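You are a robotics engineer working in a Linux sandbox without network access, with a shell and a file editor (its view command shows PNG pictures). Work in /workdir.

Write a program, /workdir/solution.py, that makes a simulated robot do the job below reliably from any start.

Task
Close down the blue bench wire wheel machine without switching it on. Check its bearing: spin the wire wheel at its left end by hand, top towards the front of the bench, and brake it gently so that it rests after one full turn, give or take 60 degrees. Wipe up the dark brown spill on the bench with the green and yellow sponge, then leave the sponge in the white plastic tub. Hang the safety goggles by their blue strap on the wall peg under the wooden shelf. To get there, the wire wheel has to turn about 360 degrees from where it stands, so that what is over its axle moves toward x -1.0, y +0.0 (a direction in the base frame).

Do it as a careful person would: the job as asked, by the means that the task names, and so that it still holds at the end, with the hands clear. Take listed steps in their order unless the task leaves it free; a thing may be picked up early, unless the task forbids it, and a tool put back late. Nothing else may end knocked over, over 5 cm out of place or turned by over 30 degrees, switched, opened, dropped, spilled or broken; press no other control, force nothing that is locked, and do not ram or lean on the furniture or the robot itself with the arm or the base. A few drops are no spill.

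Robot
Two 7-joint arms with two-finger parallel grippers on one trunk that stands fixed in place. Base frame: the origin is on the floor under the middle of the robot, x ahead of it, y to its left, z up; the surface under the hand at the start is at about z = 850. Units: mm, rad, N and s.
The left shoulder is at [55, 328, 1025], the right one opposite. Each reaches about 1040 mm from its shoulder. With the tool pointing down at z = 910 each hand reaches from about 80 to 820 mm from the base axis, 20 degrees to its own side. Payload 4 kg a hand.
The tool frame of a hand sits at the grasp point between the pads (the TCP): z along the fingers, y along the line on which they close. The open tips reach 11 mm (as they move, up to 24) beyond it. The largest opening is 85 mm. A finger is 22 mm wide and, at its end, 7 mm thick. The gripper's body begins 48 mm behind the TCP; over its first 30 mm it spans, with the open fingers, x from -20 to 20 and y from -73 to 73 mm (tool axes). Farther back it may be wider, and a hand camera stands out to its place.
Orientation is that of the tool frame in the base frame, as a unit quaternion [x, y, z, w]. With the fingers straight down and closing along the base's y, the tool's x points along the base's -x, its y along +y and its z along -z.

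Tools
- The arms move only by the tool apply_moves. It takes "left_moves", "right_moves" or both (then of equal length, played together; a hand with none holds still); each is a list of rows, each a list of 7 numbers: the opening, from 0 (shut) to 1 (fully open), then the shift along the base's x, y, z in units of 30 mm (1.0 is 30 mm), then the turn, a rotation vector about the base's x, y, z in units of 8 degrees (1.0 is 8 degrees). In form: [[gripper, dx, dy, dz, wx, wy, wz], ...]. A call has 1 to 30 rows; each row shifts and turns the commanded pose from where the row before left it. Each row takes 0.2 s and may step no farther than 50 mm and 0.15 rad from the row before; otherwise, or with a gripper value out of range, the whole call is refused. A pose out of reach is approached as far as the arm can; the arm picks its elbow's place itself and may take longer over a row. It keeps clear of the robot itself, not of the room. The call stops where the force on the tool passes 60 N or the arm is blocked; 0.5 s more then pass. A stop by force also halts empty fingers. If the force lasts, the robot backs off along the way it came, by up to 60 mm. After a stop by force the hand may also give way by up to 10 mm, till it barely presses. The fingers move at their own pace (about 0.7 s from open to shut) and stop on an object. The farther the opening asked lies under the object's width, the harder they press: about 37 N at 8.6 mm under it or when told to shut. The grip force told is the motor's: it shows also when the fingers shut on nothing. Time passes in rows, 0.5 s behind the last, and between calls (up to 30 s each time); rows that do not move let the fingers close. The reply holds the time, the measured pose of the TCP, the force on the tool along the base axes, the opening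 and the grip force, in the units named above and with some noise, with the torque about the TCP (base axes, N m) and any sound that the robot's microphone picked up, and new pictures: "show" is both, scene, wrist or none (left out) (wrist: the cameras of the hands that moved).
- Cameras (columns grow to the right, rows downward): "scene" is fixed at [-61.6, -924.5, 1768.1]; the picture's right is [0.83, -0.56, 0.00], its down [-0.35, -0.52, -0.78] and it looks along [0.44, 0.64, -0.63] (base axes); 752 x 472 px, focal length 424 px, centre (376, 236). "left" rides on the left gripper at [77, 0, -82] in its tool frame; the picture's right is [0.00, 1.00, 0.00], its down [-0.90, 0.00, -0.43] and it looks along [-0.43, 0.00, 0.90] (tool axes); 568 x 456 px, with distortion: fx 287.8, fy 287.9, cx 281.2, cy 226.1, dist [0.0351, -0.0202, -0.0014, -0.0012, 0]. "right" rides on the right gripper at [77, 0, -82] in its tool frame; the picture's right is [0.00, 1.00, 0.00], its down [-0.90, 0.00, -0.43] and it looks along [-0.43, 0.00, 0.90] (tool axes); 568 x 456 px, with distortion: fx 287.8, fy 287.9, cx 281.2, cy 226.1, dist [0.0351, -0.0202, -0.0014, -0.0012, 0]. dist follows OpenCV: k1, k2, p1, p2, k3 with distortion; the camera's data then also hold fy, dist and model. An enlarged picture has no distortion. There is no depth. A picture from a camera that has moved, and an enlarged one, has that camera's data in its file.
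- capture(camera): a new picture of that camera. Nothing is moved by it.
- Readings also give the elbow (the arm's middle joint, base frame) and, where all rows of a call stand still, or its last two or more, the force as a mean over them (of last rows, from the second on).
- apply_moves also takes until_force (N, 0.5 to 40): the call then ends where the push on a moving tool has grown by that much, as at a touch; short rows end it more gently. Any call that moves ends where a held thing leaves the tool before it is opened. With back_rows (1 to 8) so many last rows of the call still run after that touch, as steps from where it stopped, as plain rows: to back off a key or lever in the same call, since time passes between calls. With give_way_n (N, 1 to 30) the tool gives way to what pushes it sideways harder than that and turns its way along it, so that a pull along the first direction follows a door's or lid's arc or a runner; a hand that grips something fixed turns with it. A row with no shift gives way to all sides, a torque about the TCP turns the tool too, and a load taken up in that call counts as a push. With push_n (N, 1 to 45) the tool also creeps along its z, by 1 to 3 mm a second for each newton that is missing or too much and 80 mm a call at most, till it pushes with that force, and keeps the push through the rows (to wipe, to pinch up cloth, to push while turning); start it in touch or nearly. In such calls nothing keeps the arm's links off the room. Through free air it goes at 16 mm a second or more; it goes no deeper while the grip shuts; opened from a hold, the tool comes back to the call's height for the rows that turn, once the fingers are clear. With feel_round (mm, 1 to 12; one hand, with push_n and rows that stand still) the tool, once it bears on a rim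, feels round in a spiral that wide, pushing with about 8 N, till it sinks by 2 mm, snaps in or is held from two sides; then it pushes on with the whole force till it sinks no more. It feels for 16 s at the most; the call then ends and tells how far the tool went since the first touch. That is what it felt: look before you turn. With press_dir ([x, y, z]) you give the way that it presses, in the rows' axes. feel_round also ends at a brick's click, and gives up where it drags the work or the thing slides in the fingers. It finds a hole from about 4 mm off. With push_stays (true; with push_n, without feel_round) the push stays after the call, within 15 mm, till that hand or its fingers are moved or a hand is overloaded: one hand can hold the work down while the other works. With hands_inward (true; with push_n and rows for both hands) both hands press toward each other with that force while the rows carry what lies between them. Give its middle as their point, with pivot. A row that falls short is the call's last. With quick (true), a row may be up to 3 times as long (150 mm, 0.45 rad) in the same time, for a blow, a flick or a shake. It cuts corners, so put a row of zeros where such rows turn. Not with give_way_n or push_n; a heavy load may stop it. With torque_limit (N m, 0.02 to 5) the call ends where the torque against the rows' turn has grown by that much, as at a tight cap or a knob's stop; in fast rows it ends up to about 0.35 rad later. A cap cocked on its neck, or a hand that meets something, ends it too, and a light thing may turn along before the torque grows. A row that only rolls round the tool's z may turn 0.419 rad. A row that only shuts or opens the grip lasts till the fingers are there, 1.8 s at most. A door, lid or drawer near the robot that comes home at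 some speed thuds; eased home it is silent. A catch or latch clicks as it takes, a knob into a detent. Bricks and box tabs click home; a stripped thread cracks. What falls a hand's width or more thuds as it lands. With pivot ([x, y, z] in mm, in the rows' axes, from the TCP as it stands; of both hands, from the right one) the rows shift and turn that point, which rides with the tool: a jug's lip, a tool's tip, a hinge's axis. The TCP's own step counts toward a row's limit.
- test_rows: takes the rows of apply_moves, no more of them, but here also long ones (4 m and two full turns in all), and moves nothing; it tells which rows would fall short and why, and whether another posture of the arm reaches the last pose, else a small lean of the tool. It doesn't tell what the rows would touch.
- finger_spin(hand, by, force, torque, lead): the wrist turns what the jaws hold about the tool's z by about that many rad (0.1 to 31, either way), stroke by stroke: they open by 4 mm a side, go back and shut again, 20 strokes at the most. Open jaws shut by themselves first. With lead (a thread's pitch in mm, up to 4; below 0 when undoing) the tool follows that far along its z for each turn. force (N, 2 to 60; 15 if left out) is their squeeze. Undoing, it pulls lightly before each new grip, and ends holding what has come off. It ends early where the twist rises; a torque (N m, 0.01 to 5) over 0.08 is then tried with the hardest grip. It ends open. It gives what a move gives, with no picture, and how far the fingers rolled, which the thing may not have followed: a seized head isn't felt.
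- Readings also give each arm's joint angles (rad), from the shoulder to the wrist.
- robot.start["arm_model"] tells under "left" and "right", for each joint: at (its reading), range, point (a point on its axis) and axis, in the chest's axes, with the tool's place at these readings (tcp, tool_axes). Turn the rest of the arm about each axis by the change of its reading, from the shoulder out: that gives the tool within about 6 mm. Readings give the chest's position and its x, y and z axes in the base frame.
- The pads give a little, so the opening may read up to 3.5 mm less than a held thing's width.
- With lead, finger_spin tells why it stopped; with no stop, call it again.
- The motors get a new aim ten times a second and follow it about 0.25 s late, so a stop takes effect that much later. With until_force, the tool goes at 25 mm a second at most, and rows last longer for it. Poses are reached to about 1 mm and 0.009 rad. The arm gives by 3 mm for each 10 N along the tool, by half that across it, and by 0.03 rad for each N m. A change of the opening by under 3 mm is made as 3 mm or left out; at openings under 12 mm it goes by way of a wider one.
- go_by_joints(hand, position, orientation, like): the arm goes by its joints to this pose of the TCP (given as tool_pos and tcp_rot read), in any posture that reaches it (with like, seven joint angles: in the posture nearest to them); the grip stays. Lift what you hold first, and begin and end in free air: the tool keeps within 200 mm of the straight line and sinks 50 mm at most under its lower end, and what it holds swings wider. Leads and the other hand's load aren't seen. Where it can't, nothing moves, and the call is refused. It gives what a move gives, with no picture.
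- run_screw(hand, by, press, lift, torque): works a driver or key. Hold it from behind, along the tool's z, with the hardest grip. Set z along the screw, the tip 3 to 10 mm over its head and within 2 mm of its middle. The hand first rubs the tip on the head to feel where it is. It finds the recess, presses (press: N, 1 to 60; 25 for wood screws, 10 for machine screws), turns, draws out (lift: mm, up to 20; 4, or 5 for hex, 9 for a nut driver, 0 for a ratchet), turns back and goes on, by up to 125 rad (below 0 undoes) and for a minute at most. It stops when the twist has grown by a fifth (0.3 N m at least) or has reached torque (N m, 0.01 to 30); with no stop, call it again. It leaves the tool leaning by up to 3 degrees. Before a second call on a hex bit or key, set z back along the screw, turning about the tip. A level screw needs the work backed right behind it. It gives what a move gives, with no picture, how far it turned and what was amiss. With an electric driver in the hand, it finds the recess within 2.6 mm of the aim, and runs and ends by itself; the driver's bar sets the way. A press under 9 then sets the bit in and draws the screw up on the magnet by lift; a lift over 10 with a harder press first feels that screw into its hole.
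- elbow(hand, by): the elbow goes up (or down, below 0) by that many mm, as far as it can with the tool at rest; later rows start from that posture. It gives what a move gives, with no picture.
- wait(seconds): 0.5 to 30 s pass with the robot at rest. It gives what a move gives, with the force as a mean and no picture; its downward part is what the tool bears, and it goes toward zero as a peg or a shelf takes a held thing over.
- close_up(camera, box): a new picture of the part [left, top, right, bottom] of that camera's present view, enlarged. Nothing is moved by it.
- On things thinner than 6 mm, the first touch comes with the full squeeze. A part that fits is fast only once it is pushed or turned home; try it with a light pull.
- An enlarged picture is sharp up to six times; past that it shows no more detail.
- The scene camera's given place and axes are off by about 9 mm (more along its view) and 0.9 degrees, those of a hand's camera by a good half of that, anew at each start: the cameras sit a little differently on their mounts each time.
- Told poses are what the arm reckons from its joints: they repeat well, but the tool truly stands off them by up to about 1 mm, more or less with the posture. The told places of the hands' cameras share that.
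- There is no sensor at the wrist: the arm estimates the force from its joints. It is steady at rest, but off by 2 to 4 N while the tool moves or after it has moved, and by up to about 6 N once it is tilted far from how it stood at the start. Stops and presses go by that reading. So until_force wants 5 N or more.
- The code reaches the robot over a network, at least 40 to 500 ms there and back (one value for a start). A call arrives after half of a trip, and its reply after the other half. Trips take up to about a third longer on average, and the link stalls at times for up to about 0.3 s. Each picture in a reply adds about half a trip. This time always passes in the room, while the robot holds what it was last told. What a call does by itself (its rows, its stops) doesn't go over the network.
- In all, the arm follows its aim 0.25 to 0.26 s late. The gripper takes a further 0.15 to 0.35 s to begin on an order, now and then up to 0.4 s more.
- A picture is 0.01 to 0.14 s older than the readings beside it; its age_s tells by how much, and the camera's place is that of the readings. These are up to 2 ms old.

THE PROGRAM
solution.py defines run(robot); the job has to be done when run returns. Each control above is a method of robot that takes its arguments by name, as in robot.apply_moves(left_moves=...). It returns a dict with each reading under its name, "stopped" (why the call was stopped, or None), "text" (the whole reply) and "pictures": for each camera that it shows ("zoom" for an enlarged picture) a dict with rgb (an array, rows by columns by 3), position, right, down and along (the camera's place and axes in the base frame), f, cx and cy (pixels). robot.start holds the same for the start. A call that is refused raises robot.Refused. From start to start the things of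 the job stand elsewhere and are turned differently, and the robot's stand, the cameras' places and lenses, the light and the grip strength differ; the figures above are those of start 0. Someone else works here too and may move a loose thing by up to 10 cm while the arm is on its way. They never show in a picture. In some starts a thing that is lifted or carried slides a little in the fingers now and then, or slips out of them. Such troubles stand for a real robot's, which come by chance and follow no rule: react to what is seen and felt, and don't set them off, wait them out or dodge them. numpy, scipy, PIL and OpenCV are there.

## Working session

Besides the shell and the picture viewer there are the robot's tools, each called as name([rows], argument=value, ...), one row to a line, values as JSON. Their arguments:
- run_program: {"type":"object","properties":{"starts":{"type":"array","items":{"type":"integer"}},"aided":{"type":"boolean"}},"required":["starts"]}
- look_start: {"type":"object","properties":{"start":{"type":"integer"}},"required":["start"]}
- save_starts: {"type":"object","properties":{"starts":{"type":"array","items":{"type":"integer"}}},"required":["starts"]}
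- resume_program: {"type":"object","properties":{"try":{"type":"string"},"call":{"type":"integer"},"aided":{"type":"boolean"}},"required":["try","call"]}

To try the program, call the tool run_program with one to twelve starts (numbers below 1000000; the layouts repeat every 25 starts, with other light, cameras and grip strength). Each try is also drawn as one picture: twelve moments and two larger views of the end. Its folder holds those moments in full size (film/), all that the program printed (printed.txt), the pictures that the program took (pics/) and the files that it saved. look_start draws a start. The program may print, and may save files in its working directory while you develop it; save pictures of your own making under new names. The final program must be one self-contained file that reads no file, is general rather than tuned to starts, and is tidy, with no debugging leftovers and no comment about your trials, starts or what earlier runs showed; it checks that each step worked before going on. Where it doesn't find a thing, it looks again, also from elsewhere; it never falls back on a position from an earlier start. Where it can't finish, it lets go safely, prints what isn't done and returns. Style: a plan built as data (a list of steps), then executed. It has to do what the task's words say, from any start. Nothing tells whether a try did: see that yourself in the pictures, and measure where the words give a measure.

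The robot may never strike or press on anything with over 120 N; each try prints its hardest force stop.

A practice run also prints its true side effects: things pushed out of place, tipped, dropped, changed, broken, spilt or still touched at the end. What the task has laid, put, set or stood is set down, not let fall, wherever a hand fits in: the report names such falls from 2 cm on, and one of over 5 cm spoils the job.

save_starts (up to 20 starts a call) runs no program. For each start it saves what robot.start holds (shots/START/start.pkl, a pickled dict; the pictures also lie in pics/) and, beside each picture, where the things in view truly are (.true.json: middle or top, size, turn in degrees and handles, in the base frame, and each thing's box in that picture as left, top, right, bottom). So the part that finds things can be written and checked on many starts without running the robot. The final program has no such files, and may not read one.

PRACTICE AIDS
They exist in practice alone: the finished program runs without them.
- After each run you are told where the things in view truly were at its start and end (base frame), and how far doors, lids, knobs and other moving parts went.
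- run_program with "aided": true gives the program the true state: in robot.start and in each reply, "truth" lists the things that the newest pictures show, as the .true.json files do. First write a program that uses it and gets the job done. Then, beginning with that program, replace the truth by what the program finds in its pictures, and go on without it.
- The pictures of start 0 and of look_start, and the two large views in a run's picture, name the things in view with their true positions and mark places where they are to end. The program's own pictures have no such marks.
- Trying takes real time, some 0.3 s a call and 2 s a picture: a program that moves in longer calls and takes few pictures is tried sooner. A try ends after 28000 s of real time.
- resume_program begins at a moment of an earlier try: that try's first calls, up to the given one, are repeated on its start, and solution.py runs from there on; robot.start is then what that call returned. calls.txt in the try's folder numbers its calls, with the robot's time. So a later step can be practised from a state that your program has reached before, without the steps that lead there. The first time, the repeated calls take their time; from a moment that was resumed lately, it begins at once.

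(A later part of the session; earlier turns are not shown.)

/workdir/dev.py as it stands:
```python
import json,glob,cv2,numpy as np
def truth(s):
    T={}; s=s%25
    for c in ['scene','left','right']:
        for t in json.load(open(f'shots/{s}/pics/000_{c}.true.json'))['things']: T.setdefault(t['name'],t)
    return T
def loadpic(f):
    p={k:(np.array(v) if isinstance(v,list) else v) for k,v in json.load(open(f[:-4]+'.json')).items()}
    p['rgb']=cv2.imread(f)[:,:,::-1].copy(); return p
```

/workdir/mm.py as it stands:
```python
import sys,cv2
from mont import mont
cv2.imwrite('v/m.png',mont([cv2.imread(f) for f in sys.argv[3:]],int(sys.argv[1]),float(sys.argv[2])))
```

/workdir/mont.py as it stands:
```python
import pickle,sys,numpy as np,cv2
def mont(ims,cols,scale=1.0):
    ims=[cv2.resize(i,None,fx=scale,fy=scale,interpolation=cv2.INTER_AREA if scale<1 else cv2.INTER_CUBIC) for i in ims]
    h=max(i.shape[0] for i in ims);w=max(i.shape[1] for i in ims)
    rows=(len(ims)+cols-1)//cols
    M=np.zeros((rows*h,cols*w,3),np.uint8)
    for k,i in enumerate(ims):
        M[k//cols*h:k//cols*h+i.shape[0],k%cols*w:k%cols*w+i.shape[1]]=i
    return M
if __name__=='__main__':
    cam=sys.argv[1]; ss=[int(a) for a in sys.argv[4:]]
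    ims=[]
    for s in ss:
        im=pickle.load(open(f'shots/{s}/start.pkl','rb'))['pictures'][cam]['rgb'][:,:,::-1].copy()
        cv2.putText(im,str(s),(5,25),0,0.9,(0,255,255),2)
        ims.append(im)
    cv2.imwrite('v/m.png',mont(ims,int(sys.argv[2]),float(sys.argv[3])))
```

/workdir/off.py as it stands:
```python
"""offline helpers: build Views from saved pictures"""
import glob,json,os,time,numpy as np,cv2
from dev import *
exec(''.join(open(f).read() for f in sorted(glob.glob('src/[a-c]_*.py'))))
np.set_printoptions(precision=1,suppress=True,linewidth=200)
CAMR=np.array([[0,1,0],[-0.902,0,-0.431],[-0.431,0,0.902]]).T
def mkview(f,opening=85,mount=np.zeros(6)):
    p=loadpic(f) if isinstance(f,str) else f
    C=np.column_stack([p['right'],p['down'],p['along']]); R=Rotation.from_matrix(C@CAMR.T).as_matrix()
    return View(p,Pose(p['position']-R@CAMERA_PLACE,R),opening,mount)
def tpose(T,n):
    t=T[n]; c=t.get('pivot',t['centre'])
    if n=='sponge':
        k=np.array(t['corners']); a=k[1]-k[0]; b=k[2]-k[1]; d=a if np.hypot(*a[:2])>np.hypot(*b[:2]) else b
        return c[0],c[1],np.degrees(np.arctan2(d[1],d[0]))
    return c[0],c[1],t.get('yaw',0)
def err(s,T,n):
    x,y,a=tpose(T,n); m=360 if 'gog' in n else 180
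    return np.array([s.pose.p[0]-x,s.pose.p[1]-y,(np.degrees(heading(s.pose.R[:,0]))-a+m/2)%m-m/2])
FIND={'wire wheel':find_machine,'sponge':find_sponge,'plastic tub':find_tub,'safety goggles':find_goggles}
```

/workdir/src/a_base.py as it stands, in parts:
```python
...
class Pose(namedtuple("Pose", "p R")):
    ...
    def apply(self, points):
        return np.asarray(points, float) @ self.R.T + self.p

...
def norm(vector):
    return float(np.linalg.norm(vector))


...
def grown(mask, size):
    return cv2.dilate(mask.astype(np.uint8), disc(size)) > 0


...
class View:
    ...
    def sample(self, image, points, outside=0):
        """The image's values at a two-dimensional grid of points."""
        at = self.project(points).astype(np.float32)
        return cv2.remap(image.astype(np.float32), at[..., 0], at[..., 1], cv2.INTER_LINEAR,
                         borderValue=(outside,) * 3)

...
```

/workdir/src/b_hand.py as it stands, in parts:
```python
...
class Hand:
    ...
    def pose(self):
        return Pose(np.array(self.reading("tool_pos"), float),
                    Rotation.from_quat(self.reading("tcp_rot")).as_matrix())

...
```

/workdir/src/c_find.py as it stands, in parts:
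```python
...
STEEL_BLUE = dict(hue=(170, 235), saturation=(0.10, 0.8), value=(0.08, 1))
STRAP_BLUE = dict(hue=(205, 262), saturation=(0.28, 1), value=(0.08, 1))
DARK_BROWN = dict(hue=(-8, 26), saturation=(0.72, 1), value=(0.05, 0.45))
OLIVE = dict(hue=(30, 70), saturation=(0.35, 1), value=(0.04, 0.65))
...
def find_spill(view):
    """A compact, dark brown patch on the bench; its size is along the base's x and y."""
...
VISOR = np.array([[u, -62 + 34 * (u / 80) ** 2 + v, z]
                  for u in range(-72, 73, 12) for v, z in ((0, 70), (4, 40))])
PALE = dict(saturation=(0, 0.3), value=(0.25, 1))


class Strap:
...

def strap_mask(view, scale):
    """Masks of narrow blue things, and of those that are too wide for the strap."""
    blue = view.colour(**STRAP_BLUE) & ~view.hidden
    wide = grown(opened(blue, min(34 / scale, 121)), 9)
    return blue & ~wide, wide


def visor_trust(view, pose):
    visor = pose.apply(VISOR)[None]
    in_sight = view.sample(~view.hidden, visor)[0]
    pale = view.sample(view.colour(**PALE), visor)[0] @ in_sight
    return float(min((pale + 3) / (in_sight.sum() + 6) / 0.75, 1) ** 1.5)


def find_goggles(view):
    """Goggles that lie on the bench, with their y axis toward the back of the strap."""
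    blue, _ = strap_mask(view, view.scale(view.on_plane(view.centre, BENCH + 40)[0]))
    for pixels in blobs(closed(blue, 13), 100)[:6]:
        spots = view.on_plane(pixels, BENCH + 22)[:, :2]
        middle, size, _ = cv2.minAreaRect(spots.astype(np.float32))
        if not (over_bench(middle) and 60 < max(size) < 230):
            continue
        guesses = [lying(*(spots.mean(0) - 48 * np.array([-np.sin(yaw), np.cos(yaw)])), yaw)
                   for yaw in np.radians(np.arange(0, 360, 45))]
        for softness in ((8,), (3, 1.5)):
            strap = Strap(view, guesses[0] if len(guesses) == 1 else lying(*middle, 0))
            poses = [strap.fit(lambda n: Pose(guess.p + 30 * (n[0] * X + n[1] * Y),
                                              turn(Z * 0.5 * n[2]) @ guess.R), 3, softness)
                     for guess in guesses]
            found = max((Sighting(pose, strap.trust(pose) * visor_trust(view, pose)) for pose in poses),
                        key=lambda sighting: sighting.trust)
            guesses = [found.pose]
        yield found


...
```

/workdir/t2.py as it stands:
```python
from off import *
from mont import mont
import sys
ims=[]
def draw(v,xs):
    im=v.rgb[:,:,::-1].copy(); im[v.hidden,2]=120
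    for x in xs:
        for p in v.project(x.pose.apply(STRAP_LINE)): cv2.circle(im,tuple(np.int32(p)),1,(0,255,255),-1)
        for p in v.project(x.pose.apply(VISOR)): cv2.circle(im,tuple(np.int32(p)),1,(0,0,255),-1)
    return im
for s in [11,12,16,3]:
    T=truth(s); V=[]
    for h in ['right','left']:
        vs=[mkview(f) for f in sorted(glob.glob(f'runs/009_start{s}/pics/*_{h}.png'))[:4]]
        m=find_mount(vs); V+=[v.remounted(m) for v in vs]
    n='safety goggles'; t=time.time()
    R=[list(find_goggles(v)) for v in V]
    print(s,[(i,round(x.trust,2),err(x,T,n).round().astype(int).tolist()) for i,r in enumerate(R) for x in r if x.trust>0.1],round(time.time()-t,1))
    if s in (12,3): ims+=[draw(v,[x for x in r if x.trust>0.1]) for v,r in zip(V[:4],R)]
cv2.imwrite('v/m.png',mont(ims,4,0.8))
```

View /workdir/v/m.png

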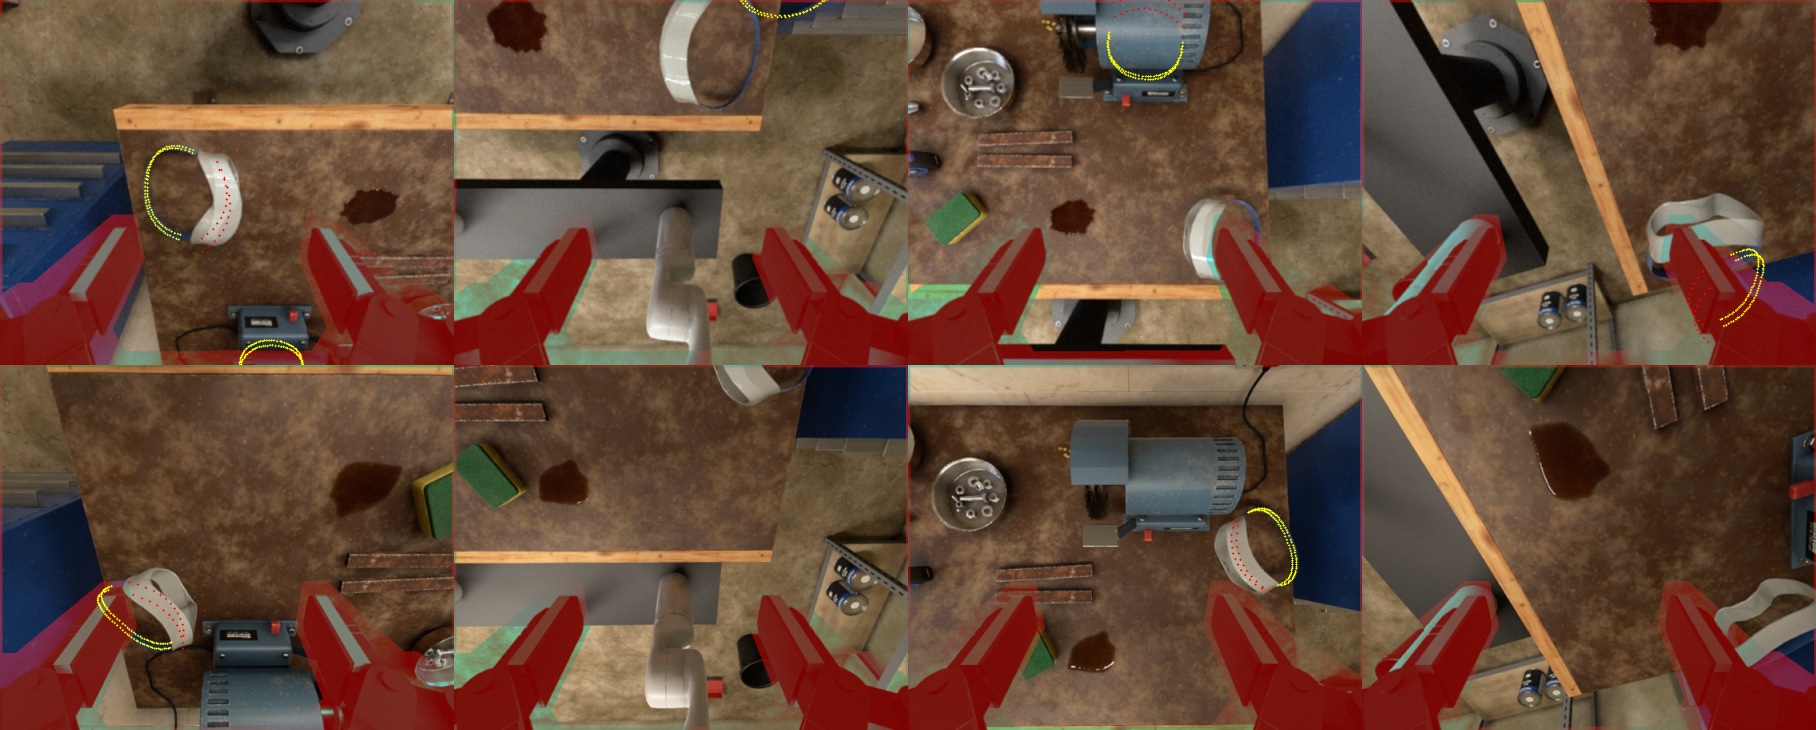

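```bash
cd /workdir && cat > t3.py <<'E'
from off import *
from mont import mont
import pickle
ims=[]
fs=[sorted(glob.glob(f'runs/009_start{s}/pics/*_right.png'))[i] for s,i in [(12,1),(12,2),(3,2),(11,1),(16,1),(16,2)]]+[f'shots/{s}/pics/000_right.png' for s in (1,4,7,9,13,19)]
for f in fs:
    v=mkview(f); im=cv2.GaussianBlur(v.rgb.astype(np.float32),(0,0),0.6)
    b=(im[...,2]-im[...,1])/(im[...,2]+im[...,1]+30)
    o=v.rgb[:,:,::-1].copy()//2
    o[b>0.05]=(0,120,0); o[b>0.09]=(0,255,255); o[b>0.15]=(0,0,255)
    ims.append(o)
cv2.imwrite('v/m.png',mont(ims,4,0.8))
E
python t3.py
```

```text
(no output)
```

View /workdir/v/m.png

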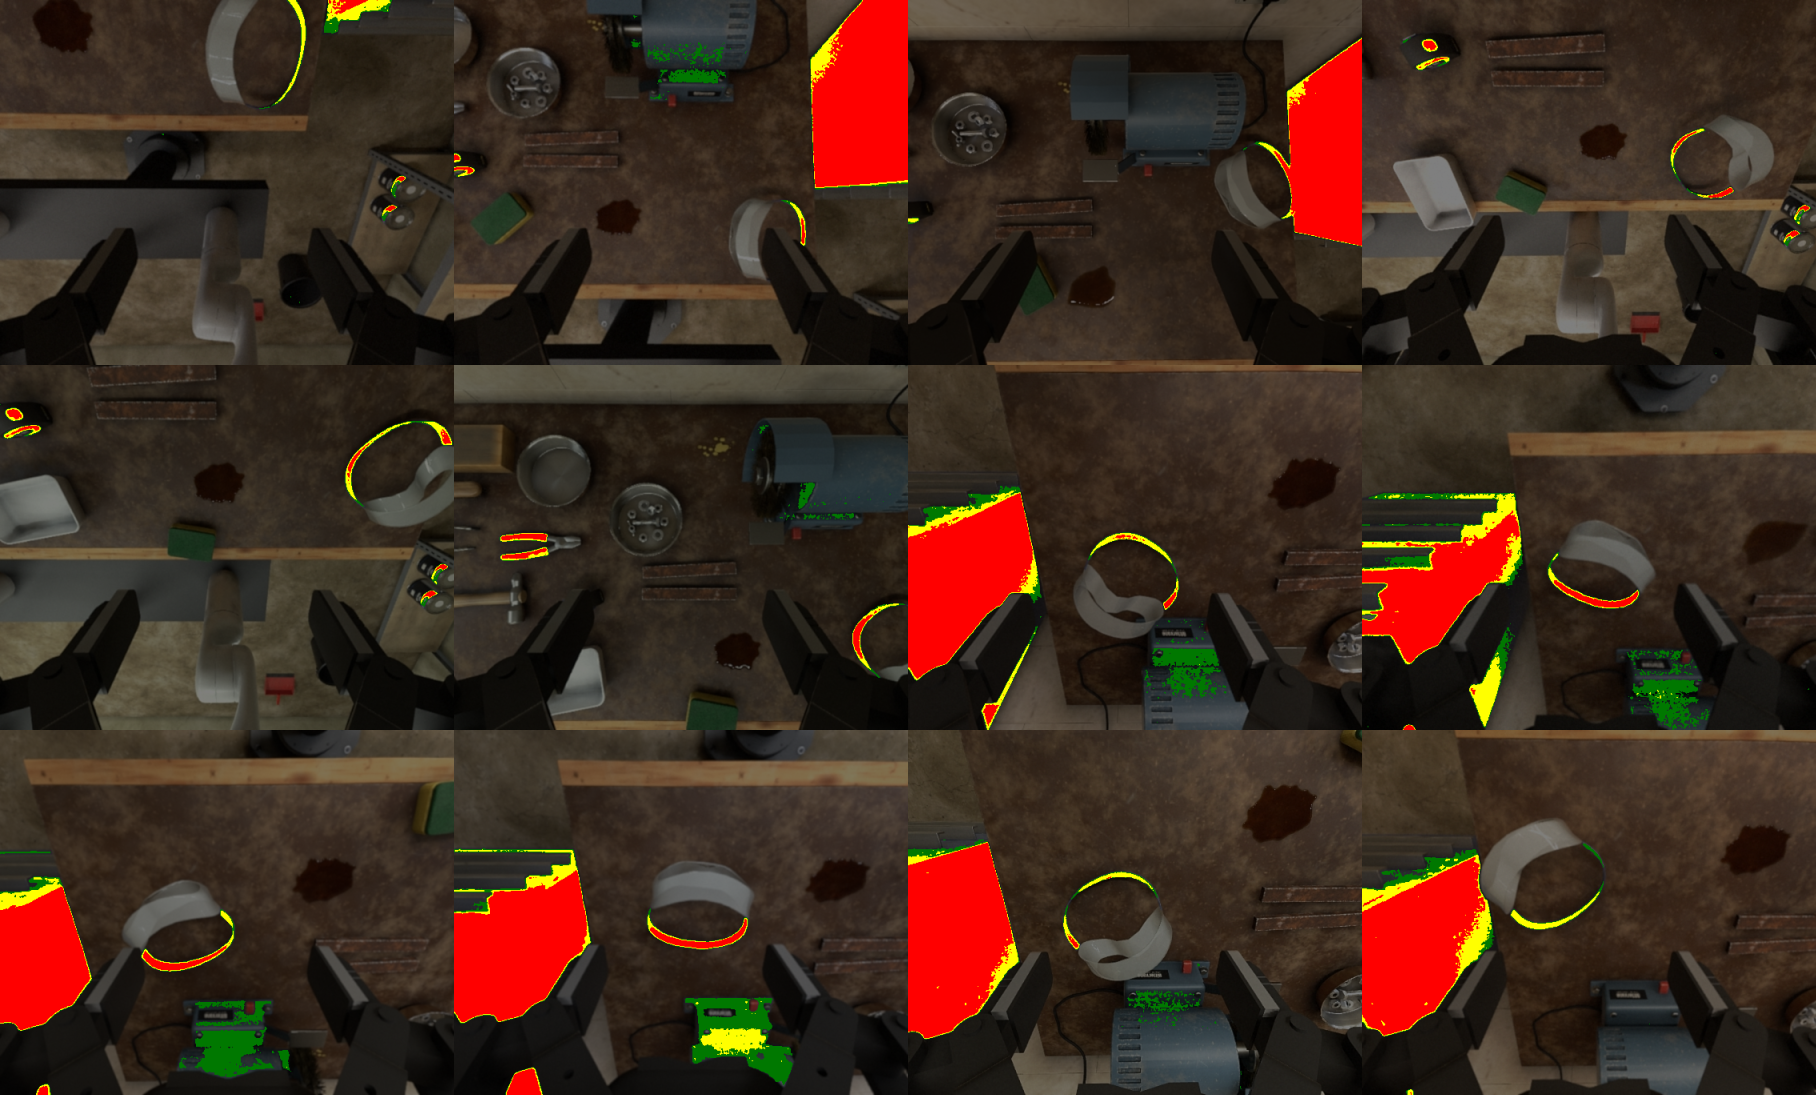

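```bash
cd /workdir && python - <<'E'
s=open('src/c_find.py').read()
a=s.index("def strap_mask"); b=s.index("def find_goggles")
s=s[:a]+'''def strap_mask(view, scale):
    """Masks of narrow blue things, and of those that are too wide for the strap."""
    _, green, blue = cv2.split(cv2.GaussianBlur(view.rgb.astype(np.float32), (0, 0), 0.7))
    blueness = (blue - green) / (blue + green + 30)
    ground = cv2.morphologyEx(blueness, cv2.MORPH_OPEN, np.ones((int(32 / scale) | 1,) * 2))
    wide = grown(ground > 0.03, 9)
    return (blueness > 0.03) & (blueness > ground + 0.08) & ~wide & ~view.hidden, wide


def likeness(view, pose):
    """How well the view shows a pale visor, and the bench inside the strap, at this pose."""
    trust = 1.0
    for points, colour, usual in ((VISOR, PALE, 0.75), (INSIDE_STRAP, BROWN, 0.5)):
        spots = pose.apply(points)[None]
        in_sight = view.sample(~view.hidden, spots)[0]
        right = view.sample(view.colour(**colour), spots)[0] @ in_sight
        trust *= min((right + 3) / (in_sight.sum() + 6) / usual, 1) ** 1.5
    return float(trust)


'''+s[b:]
s=s.replace("visor_trust(view, pose)","likeness(view, pose)")
s=s.replace("PALE = dict(saturation=(0, 0.3), value=(0.25, 1))\n","INSIDE_STRAP = box(range(-45, 46, 15), (5, 20, 35, 50), (0,))\n")
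s=s.replace("STRAP_BLUE = dict(hue=(205, 262), saturation=(0.28, 1), value=(0.08, 1))\n","PALE = dict(saturation=(0, 0.3), value=(0.25, 1))\nBROWN = dict(hue=(-10, 45), saturation=(0.2, 1), value=(0.08, 1))\n")
open('src/c_find.py','w').write(s)
E
python t2.py
cat > t4.py <<'E'
from off import *
import pickle
for s in range(25):
    T=truth(s); V=[mkview(f'shots/{s}/pics/000_{h}.png') for h in ('right','left')]; o=f'{s:2d}'
    for n,f in FIND.items():
        xs=sorted([x for v in V for x in f(v) if x and x.trust>0.2],key=lambda x:-x.trust)
        good=[x for x in xs if norm(err(x,T,n)[:2])<25 and abs(err(x,T,n)[2])<25]; bad=[x for x in xs if not any(x is g for g in good)]
        o+=f" | {n[-6:]} {good[0].trust if good else 0:.2f}"+(f" BAD {bad[0].trust:.2f} {err(bad[0],T,n).round().astype(int)}" if bad else '')
    H=np.array(T['wire wheel']['pivot'])
    o+=' spill '+str([(round(float(x.trust),2),(x.pose.p-H)[:2].round().astype(int).tolist()) for v in V for x in find_spill(v)])
    print(o)
E
python t4.py
```

```text
11 [(0, 0.18, [352, 686, 131]), (0, 0.77, [-2, 0, -7]), (0, 0.24, [472, 133, -59]), (1, 1.0, [-1, 1, -3]), (1, 0.23, [-161, -311, -6]), (2, 0.33, [420, 117, -62]), (3, 0.24, [324, 60, -66]), (3, 0.17, [-21, 6, -48]), (4, 0.18, [359, 684, 29])] 8.4
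12 [(0, 0.95, [0, 0, -2]), (0, 0.26, [251, -223, 180]), (1, 0.82, [-1, 0, -1]), (2, 0.66, [-1, 0, -1]), (3, 0.54, [-2, 1, -2])] 9.4
16 [(0, 0.64, [-1, -1, 0]), (1, 1.0, [0, -1, -2]), (1, 0.21, [26, 702, -14]), (1, 0.14, [-249, -99, -134]), (2, 0.12, [146, 788, -23]), (2, 0.23, [389, 220, 31]), (2, 0.39, [0, 0, -15]), (3, 0.37, [25, -1, 92]), (3, 0.19, [-254, 160, -124]), (4, 0.13, [52, 586, -45]), (5, 0.16, [23, 604, -76]), (5, 0.17, [27, 595, -64])] 9.6
3 [(0, 0.59, [1, 1, -1]), (2, 0.64, [2, 0, 0]), (7, 0.25, [108, 870, -52])] 6.0
 0 |  wheel 0.49 | sponge 0.37 | ic tub 0.87 | oggles 0.62 spill [(0.96, [-328, 30])]
 1 |  wheel 0.00 | sponge 0.48 | ic tub 0.85 | oggles 0.81 spill [(0.95, [-334, 23])]
 2 |  wheel 0.00 | sponge 0.00 | ic tub 0.84 | oggles 0.84 spill [(0.96, [-327, 29]), (0.1, [-331, 26])]
 3 |  wheel 0.46 | sponge 0.45 | ic tub 0.53 | oggles 0.45 spill [(0.99, [-324, 28]), (0.12, [-15, 242])]
 4 |  wheel 0.00 | sponge 0.62 | ic tub 0.90 | oggles 1.00 spill [(0.98, [-338, 27]), (0.1, [-328, 34])]
 5 |  wheel 0.48 | sponge 0.44 | ic tub 0.38 | oggles 0.89 spill [(0.99, [-332, 28])]
 6 |  wheel 0.36 | sponge 0.00 | ic tub 0.49 | oggles 0.98 spill [(0.95, [-322, 29]), (0.2, [8, 206])]
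 7 |  wheel 0.34 | sponge 0.45 | ic tub 0.88 | oggles 0.94 spill [(0.96, [-334, 24])]
 8 |  wheel 0.41 | sponge 0.00 | ic tub 0.49 | oggles 0.99 spill [(0.95, [-326, 23])]
 9 |  wheel 0.00 | sponge 0.73 | ic tub 0.89 | oggles 1.00 spill [(0.96, [-335, 19])]
10 |  wheel 0.31 | sponge 0.56 | ic tub 0.69 | oggles 0.99 BAD 0.20 [218 645  75] spill [(0.97, [-338, 24])]
11 |  wheel 0.00 | sponge 0.24 | ic tub 0.00 | oggles 0.77 BAD 0.32 [348 652  32] spill [(0.96, [-334, 26])]
12 |  wheel 0.00 | sponge 0.60 | ic tub 0.87 | oggles 0.95 BAD 0.24 [ 251 -225  174] spill [(0.97, [-329, 25])]
13 |  wheel 0.35 | sponge 0.00 | ic tub 0.00 | oggles 0.89 spill [(0.95, [-334, 24])]
14 |  wheel 0.50 | sponge 0.44 BAD 0.33 [-16  -8  90] | ic tub 0.38 | oggles 0.98 spill [(0.95, [-333, 26])]
15 |  wheel 0.38 | sponge 0.46 | ic tub 0.83 | oggles 0.00 spill [(0.96, [-330, 20])]
16 |  wheel 0.44 | sponge 0.36 | ic tub 0.46 | oggles 0.64 spill [(0.95, [-334, 27])]
17 |  wheel 0.30 | sponge 0.43 | ic tub 0.33 | oggles 0.00 spill [(0.98, [-327, 31])]
18 |  wheel 0.38 | sponge 0.54 | ic tub 0.91 | oggles 0.99 spill [(0.96, [-327, 31])]
19 |  wheel 0.00 | sponge 0.60 | ic tub 0.53 | oggles 0.92 spill [(0.96, [-332, 21]), (0.01, [-12, 214])]
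20 |  wheel 0.00 | sponge 0.50 | ic tub 0.94 | oggles 0.81 spill [(0.96, [-330, 26])]
21 |  wheel 0.00 | sponge 0.74 | ic tub 0.92 | oggles 0.00 BAD 0.26 [-29 534 -67] spill [(0.81, [-327, 29])]
22 |  wheel 0.37 | sponge 0.52 BAD 0.25 [-9 18 88] | ic tub 0.85 | oggles 0.93 spill [(0.99, [-323, 27])]
23 |  wheel 0.00 | sponge 0.00 | ic tub 0.92 | oggles 0.85 spill [(0.95, [-334, 29])]
24 |  wheel 0.32 | sponge 0.49 BAD 0.28 [-12  19  86] | ic tub 0.91 | oggles 0.79 BAD 0.22 [-233 -294  124] spill [(0.98, [-326, 37])]
```

```bash
cd /workdir && cat runs/009_start11/pics/029_zoom.json; echo; cat runs/009_start11/pics/028_left.json; echo; python mm.py 4 0.8 runs/009_start{11,12}/pics/{022_right,024_right,028_left,029_zoom}.png; grep -h "ik \|goj" runs/009_start12/printed.txt | cut -c1-200
```

```text
{"position": [457.6, 333.6, 1311.4], "right": [-0.0023, -1.0, -0.0035], "down": [-0.9012, 0.0006, 0.4336], "along": [-0.4336, 0.0042, -0.9012], "f": 1088.9, "cx": 284.5, "cy": 226.6, "age_s": 0.094}
{"position": [457.6, 333.6, 1311.4], "right": [-0.0023, -1.0, -0.0035], "down": [-0.9011, 0.0006, 0.4336], "along": [-0.4336, 0.0042, -0.9011], "f": 287.8, "cx": 281.2, "cy": 226.1, "fy": 287.9, "dist": [0.0351, -0.0202, -0.0014, -0.0012, 0], "model": "radial", "age_s": 0.082}
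ik right [-0.02, 0.05, 0.0, 1.22, -0.0, 1.87, 0.02] 0.2
goj right [ 380. -335. 1230.] err [ 0.1  0.5 -0.5] t 9.6 q [-0.173, 0.054, -0.169, 1.213, 0.012, 1.876, 0.007] None
ik left [-0.02, 0.05, 0.0, 1.22, -0.0, 1.87, 0.02] 0.2
goj left [ 380.  335. 1230.] err [-0.1 -0.2  0.3] t 27.7 q [-0.147, 0.052, -0.141, 1.213, 0.009, 1.876, 0.009] None
ik right [0.71, 0.95, 0.15, 1.16, 2.34, 1.25, -2.49] 1.1
ik right [0.16, 0.76, -0.09, 1.61, 0.13, -1.29, -0.04] 0.7
ik right [-0.02, 0.05, 0.0, 1.22, -0.0, 1.87, 0.02] 0.2
goj right [ 380. -335. 1230.] err [ 0.9  0.  -0.4] t 36.3 q [-0.159, 0.058, -0.155, 1.21, 0.012, 1.878, 0.01] None
ik left [-0.04, 1.17, 0.37, 1.11, 1.13, -1.77, -0.94] 0.5[ WARN:0@0.059] global loadsave.cpp:275 findDecoder imread_('runs/009_start12/pics/028_left.png'): can't open/read file: check file path/integrity
[ WARN:0@0.061] global loadsave.cpp:275 findDecoder imread_('runs/009_start12/pics/029_zoom.png'): can't open/read file: check file path/integrity
Traceback (most recent call last):
  File "/workdir/mm.py", line 3, in <module>
    cv2.imwrite('v/m.png',mont([cv2.imread(f) for f in sys.argv[3:]],int(sys.argv[1]),float(sys.argv[2])))
                          ~~~~^^^^^^^^^^^^^^^^^^^^^^^^^^^^^^^^^^^^^^^^^^^^^^^^^^^^^^^^^^^^^^^^^^^^^^^^^^^
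  File "/workdir/mont.py", line 3, in mont
    ims=[cv2.resize(i,None,fx=scale,fy=scale,interpolation=cv2.INTER_AREA if scale<1 else cv2.INTER_CUBIC) for i in ims]
         ~~~~~~~~~~^^^^^^^^^^^^^^^^^^^^^^^^^^^^^^^^^^^^^^^^^^^^^^^^^^^^^^^^^^^^^^^^^^^^^^^^^^^^^^^^^^^^^^^
cv2.error: OpenCV(4.12.0) /io/opencv/modules/imgproc/src/resize.cpp:4208: error: (-215:Assertion failed) !ssize.empty() in function 'resize'
```

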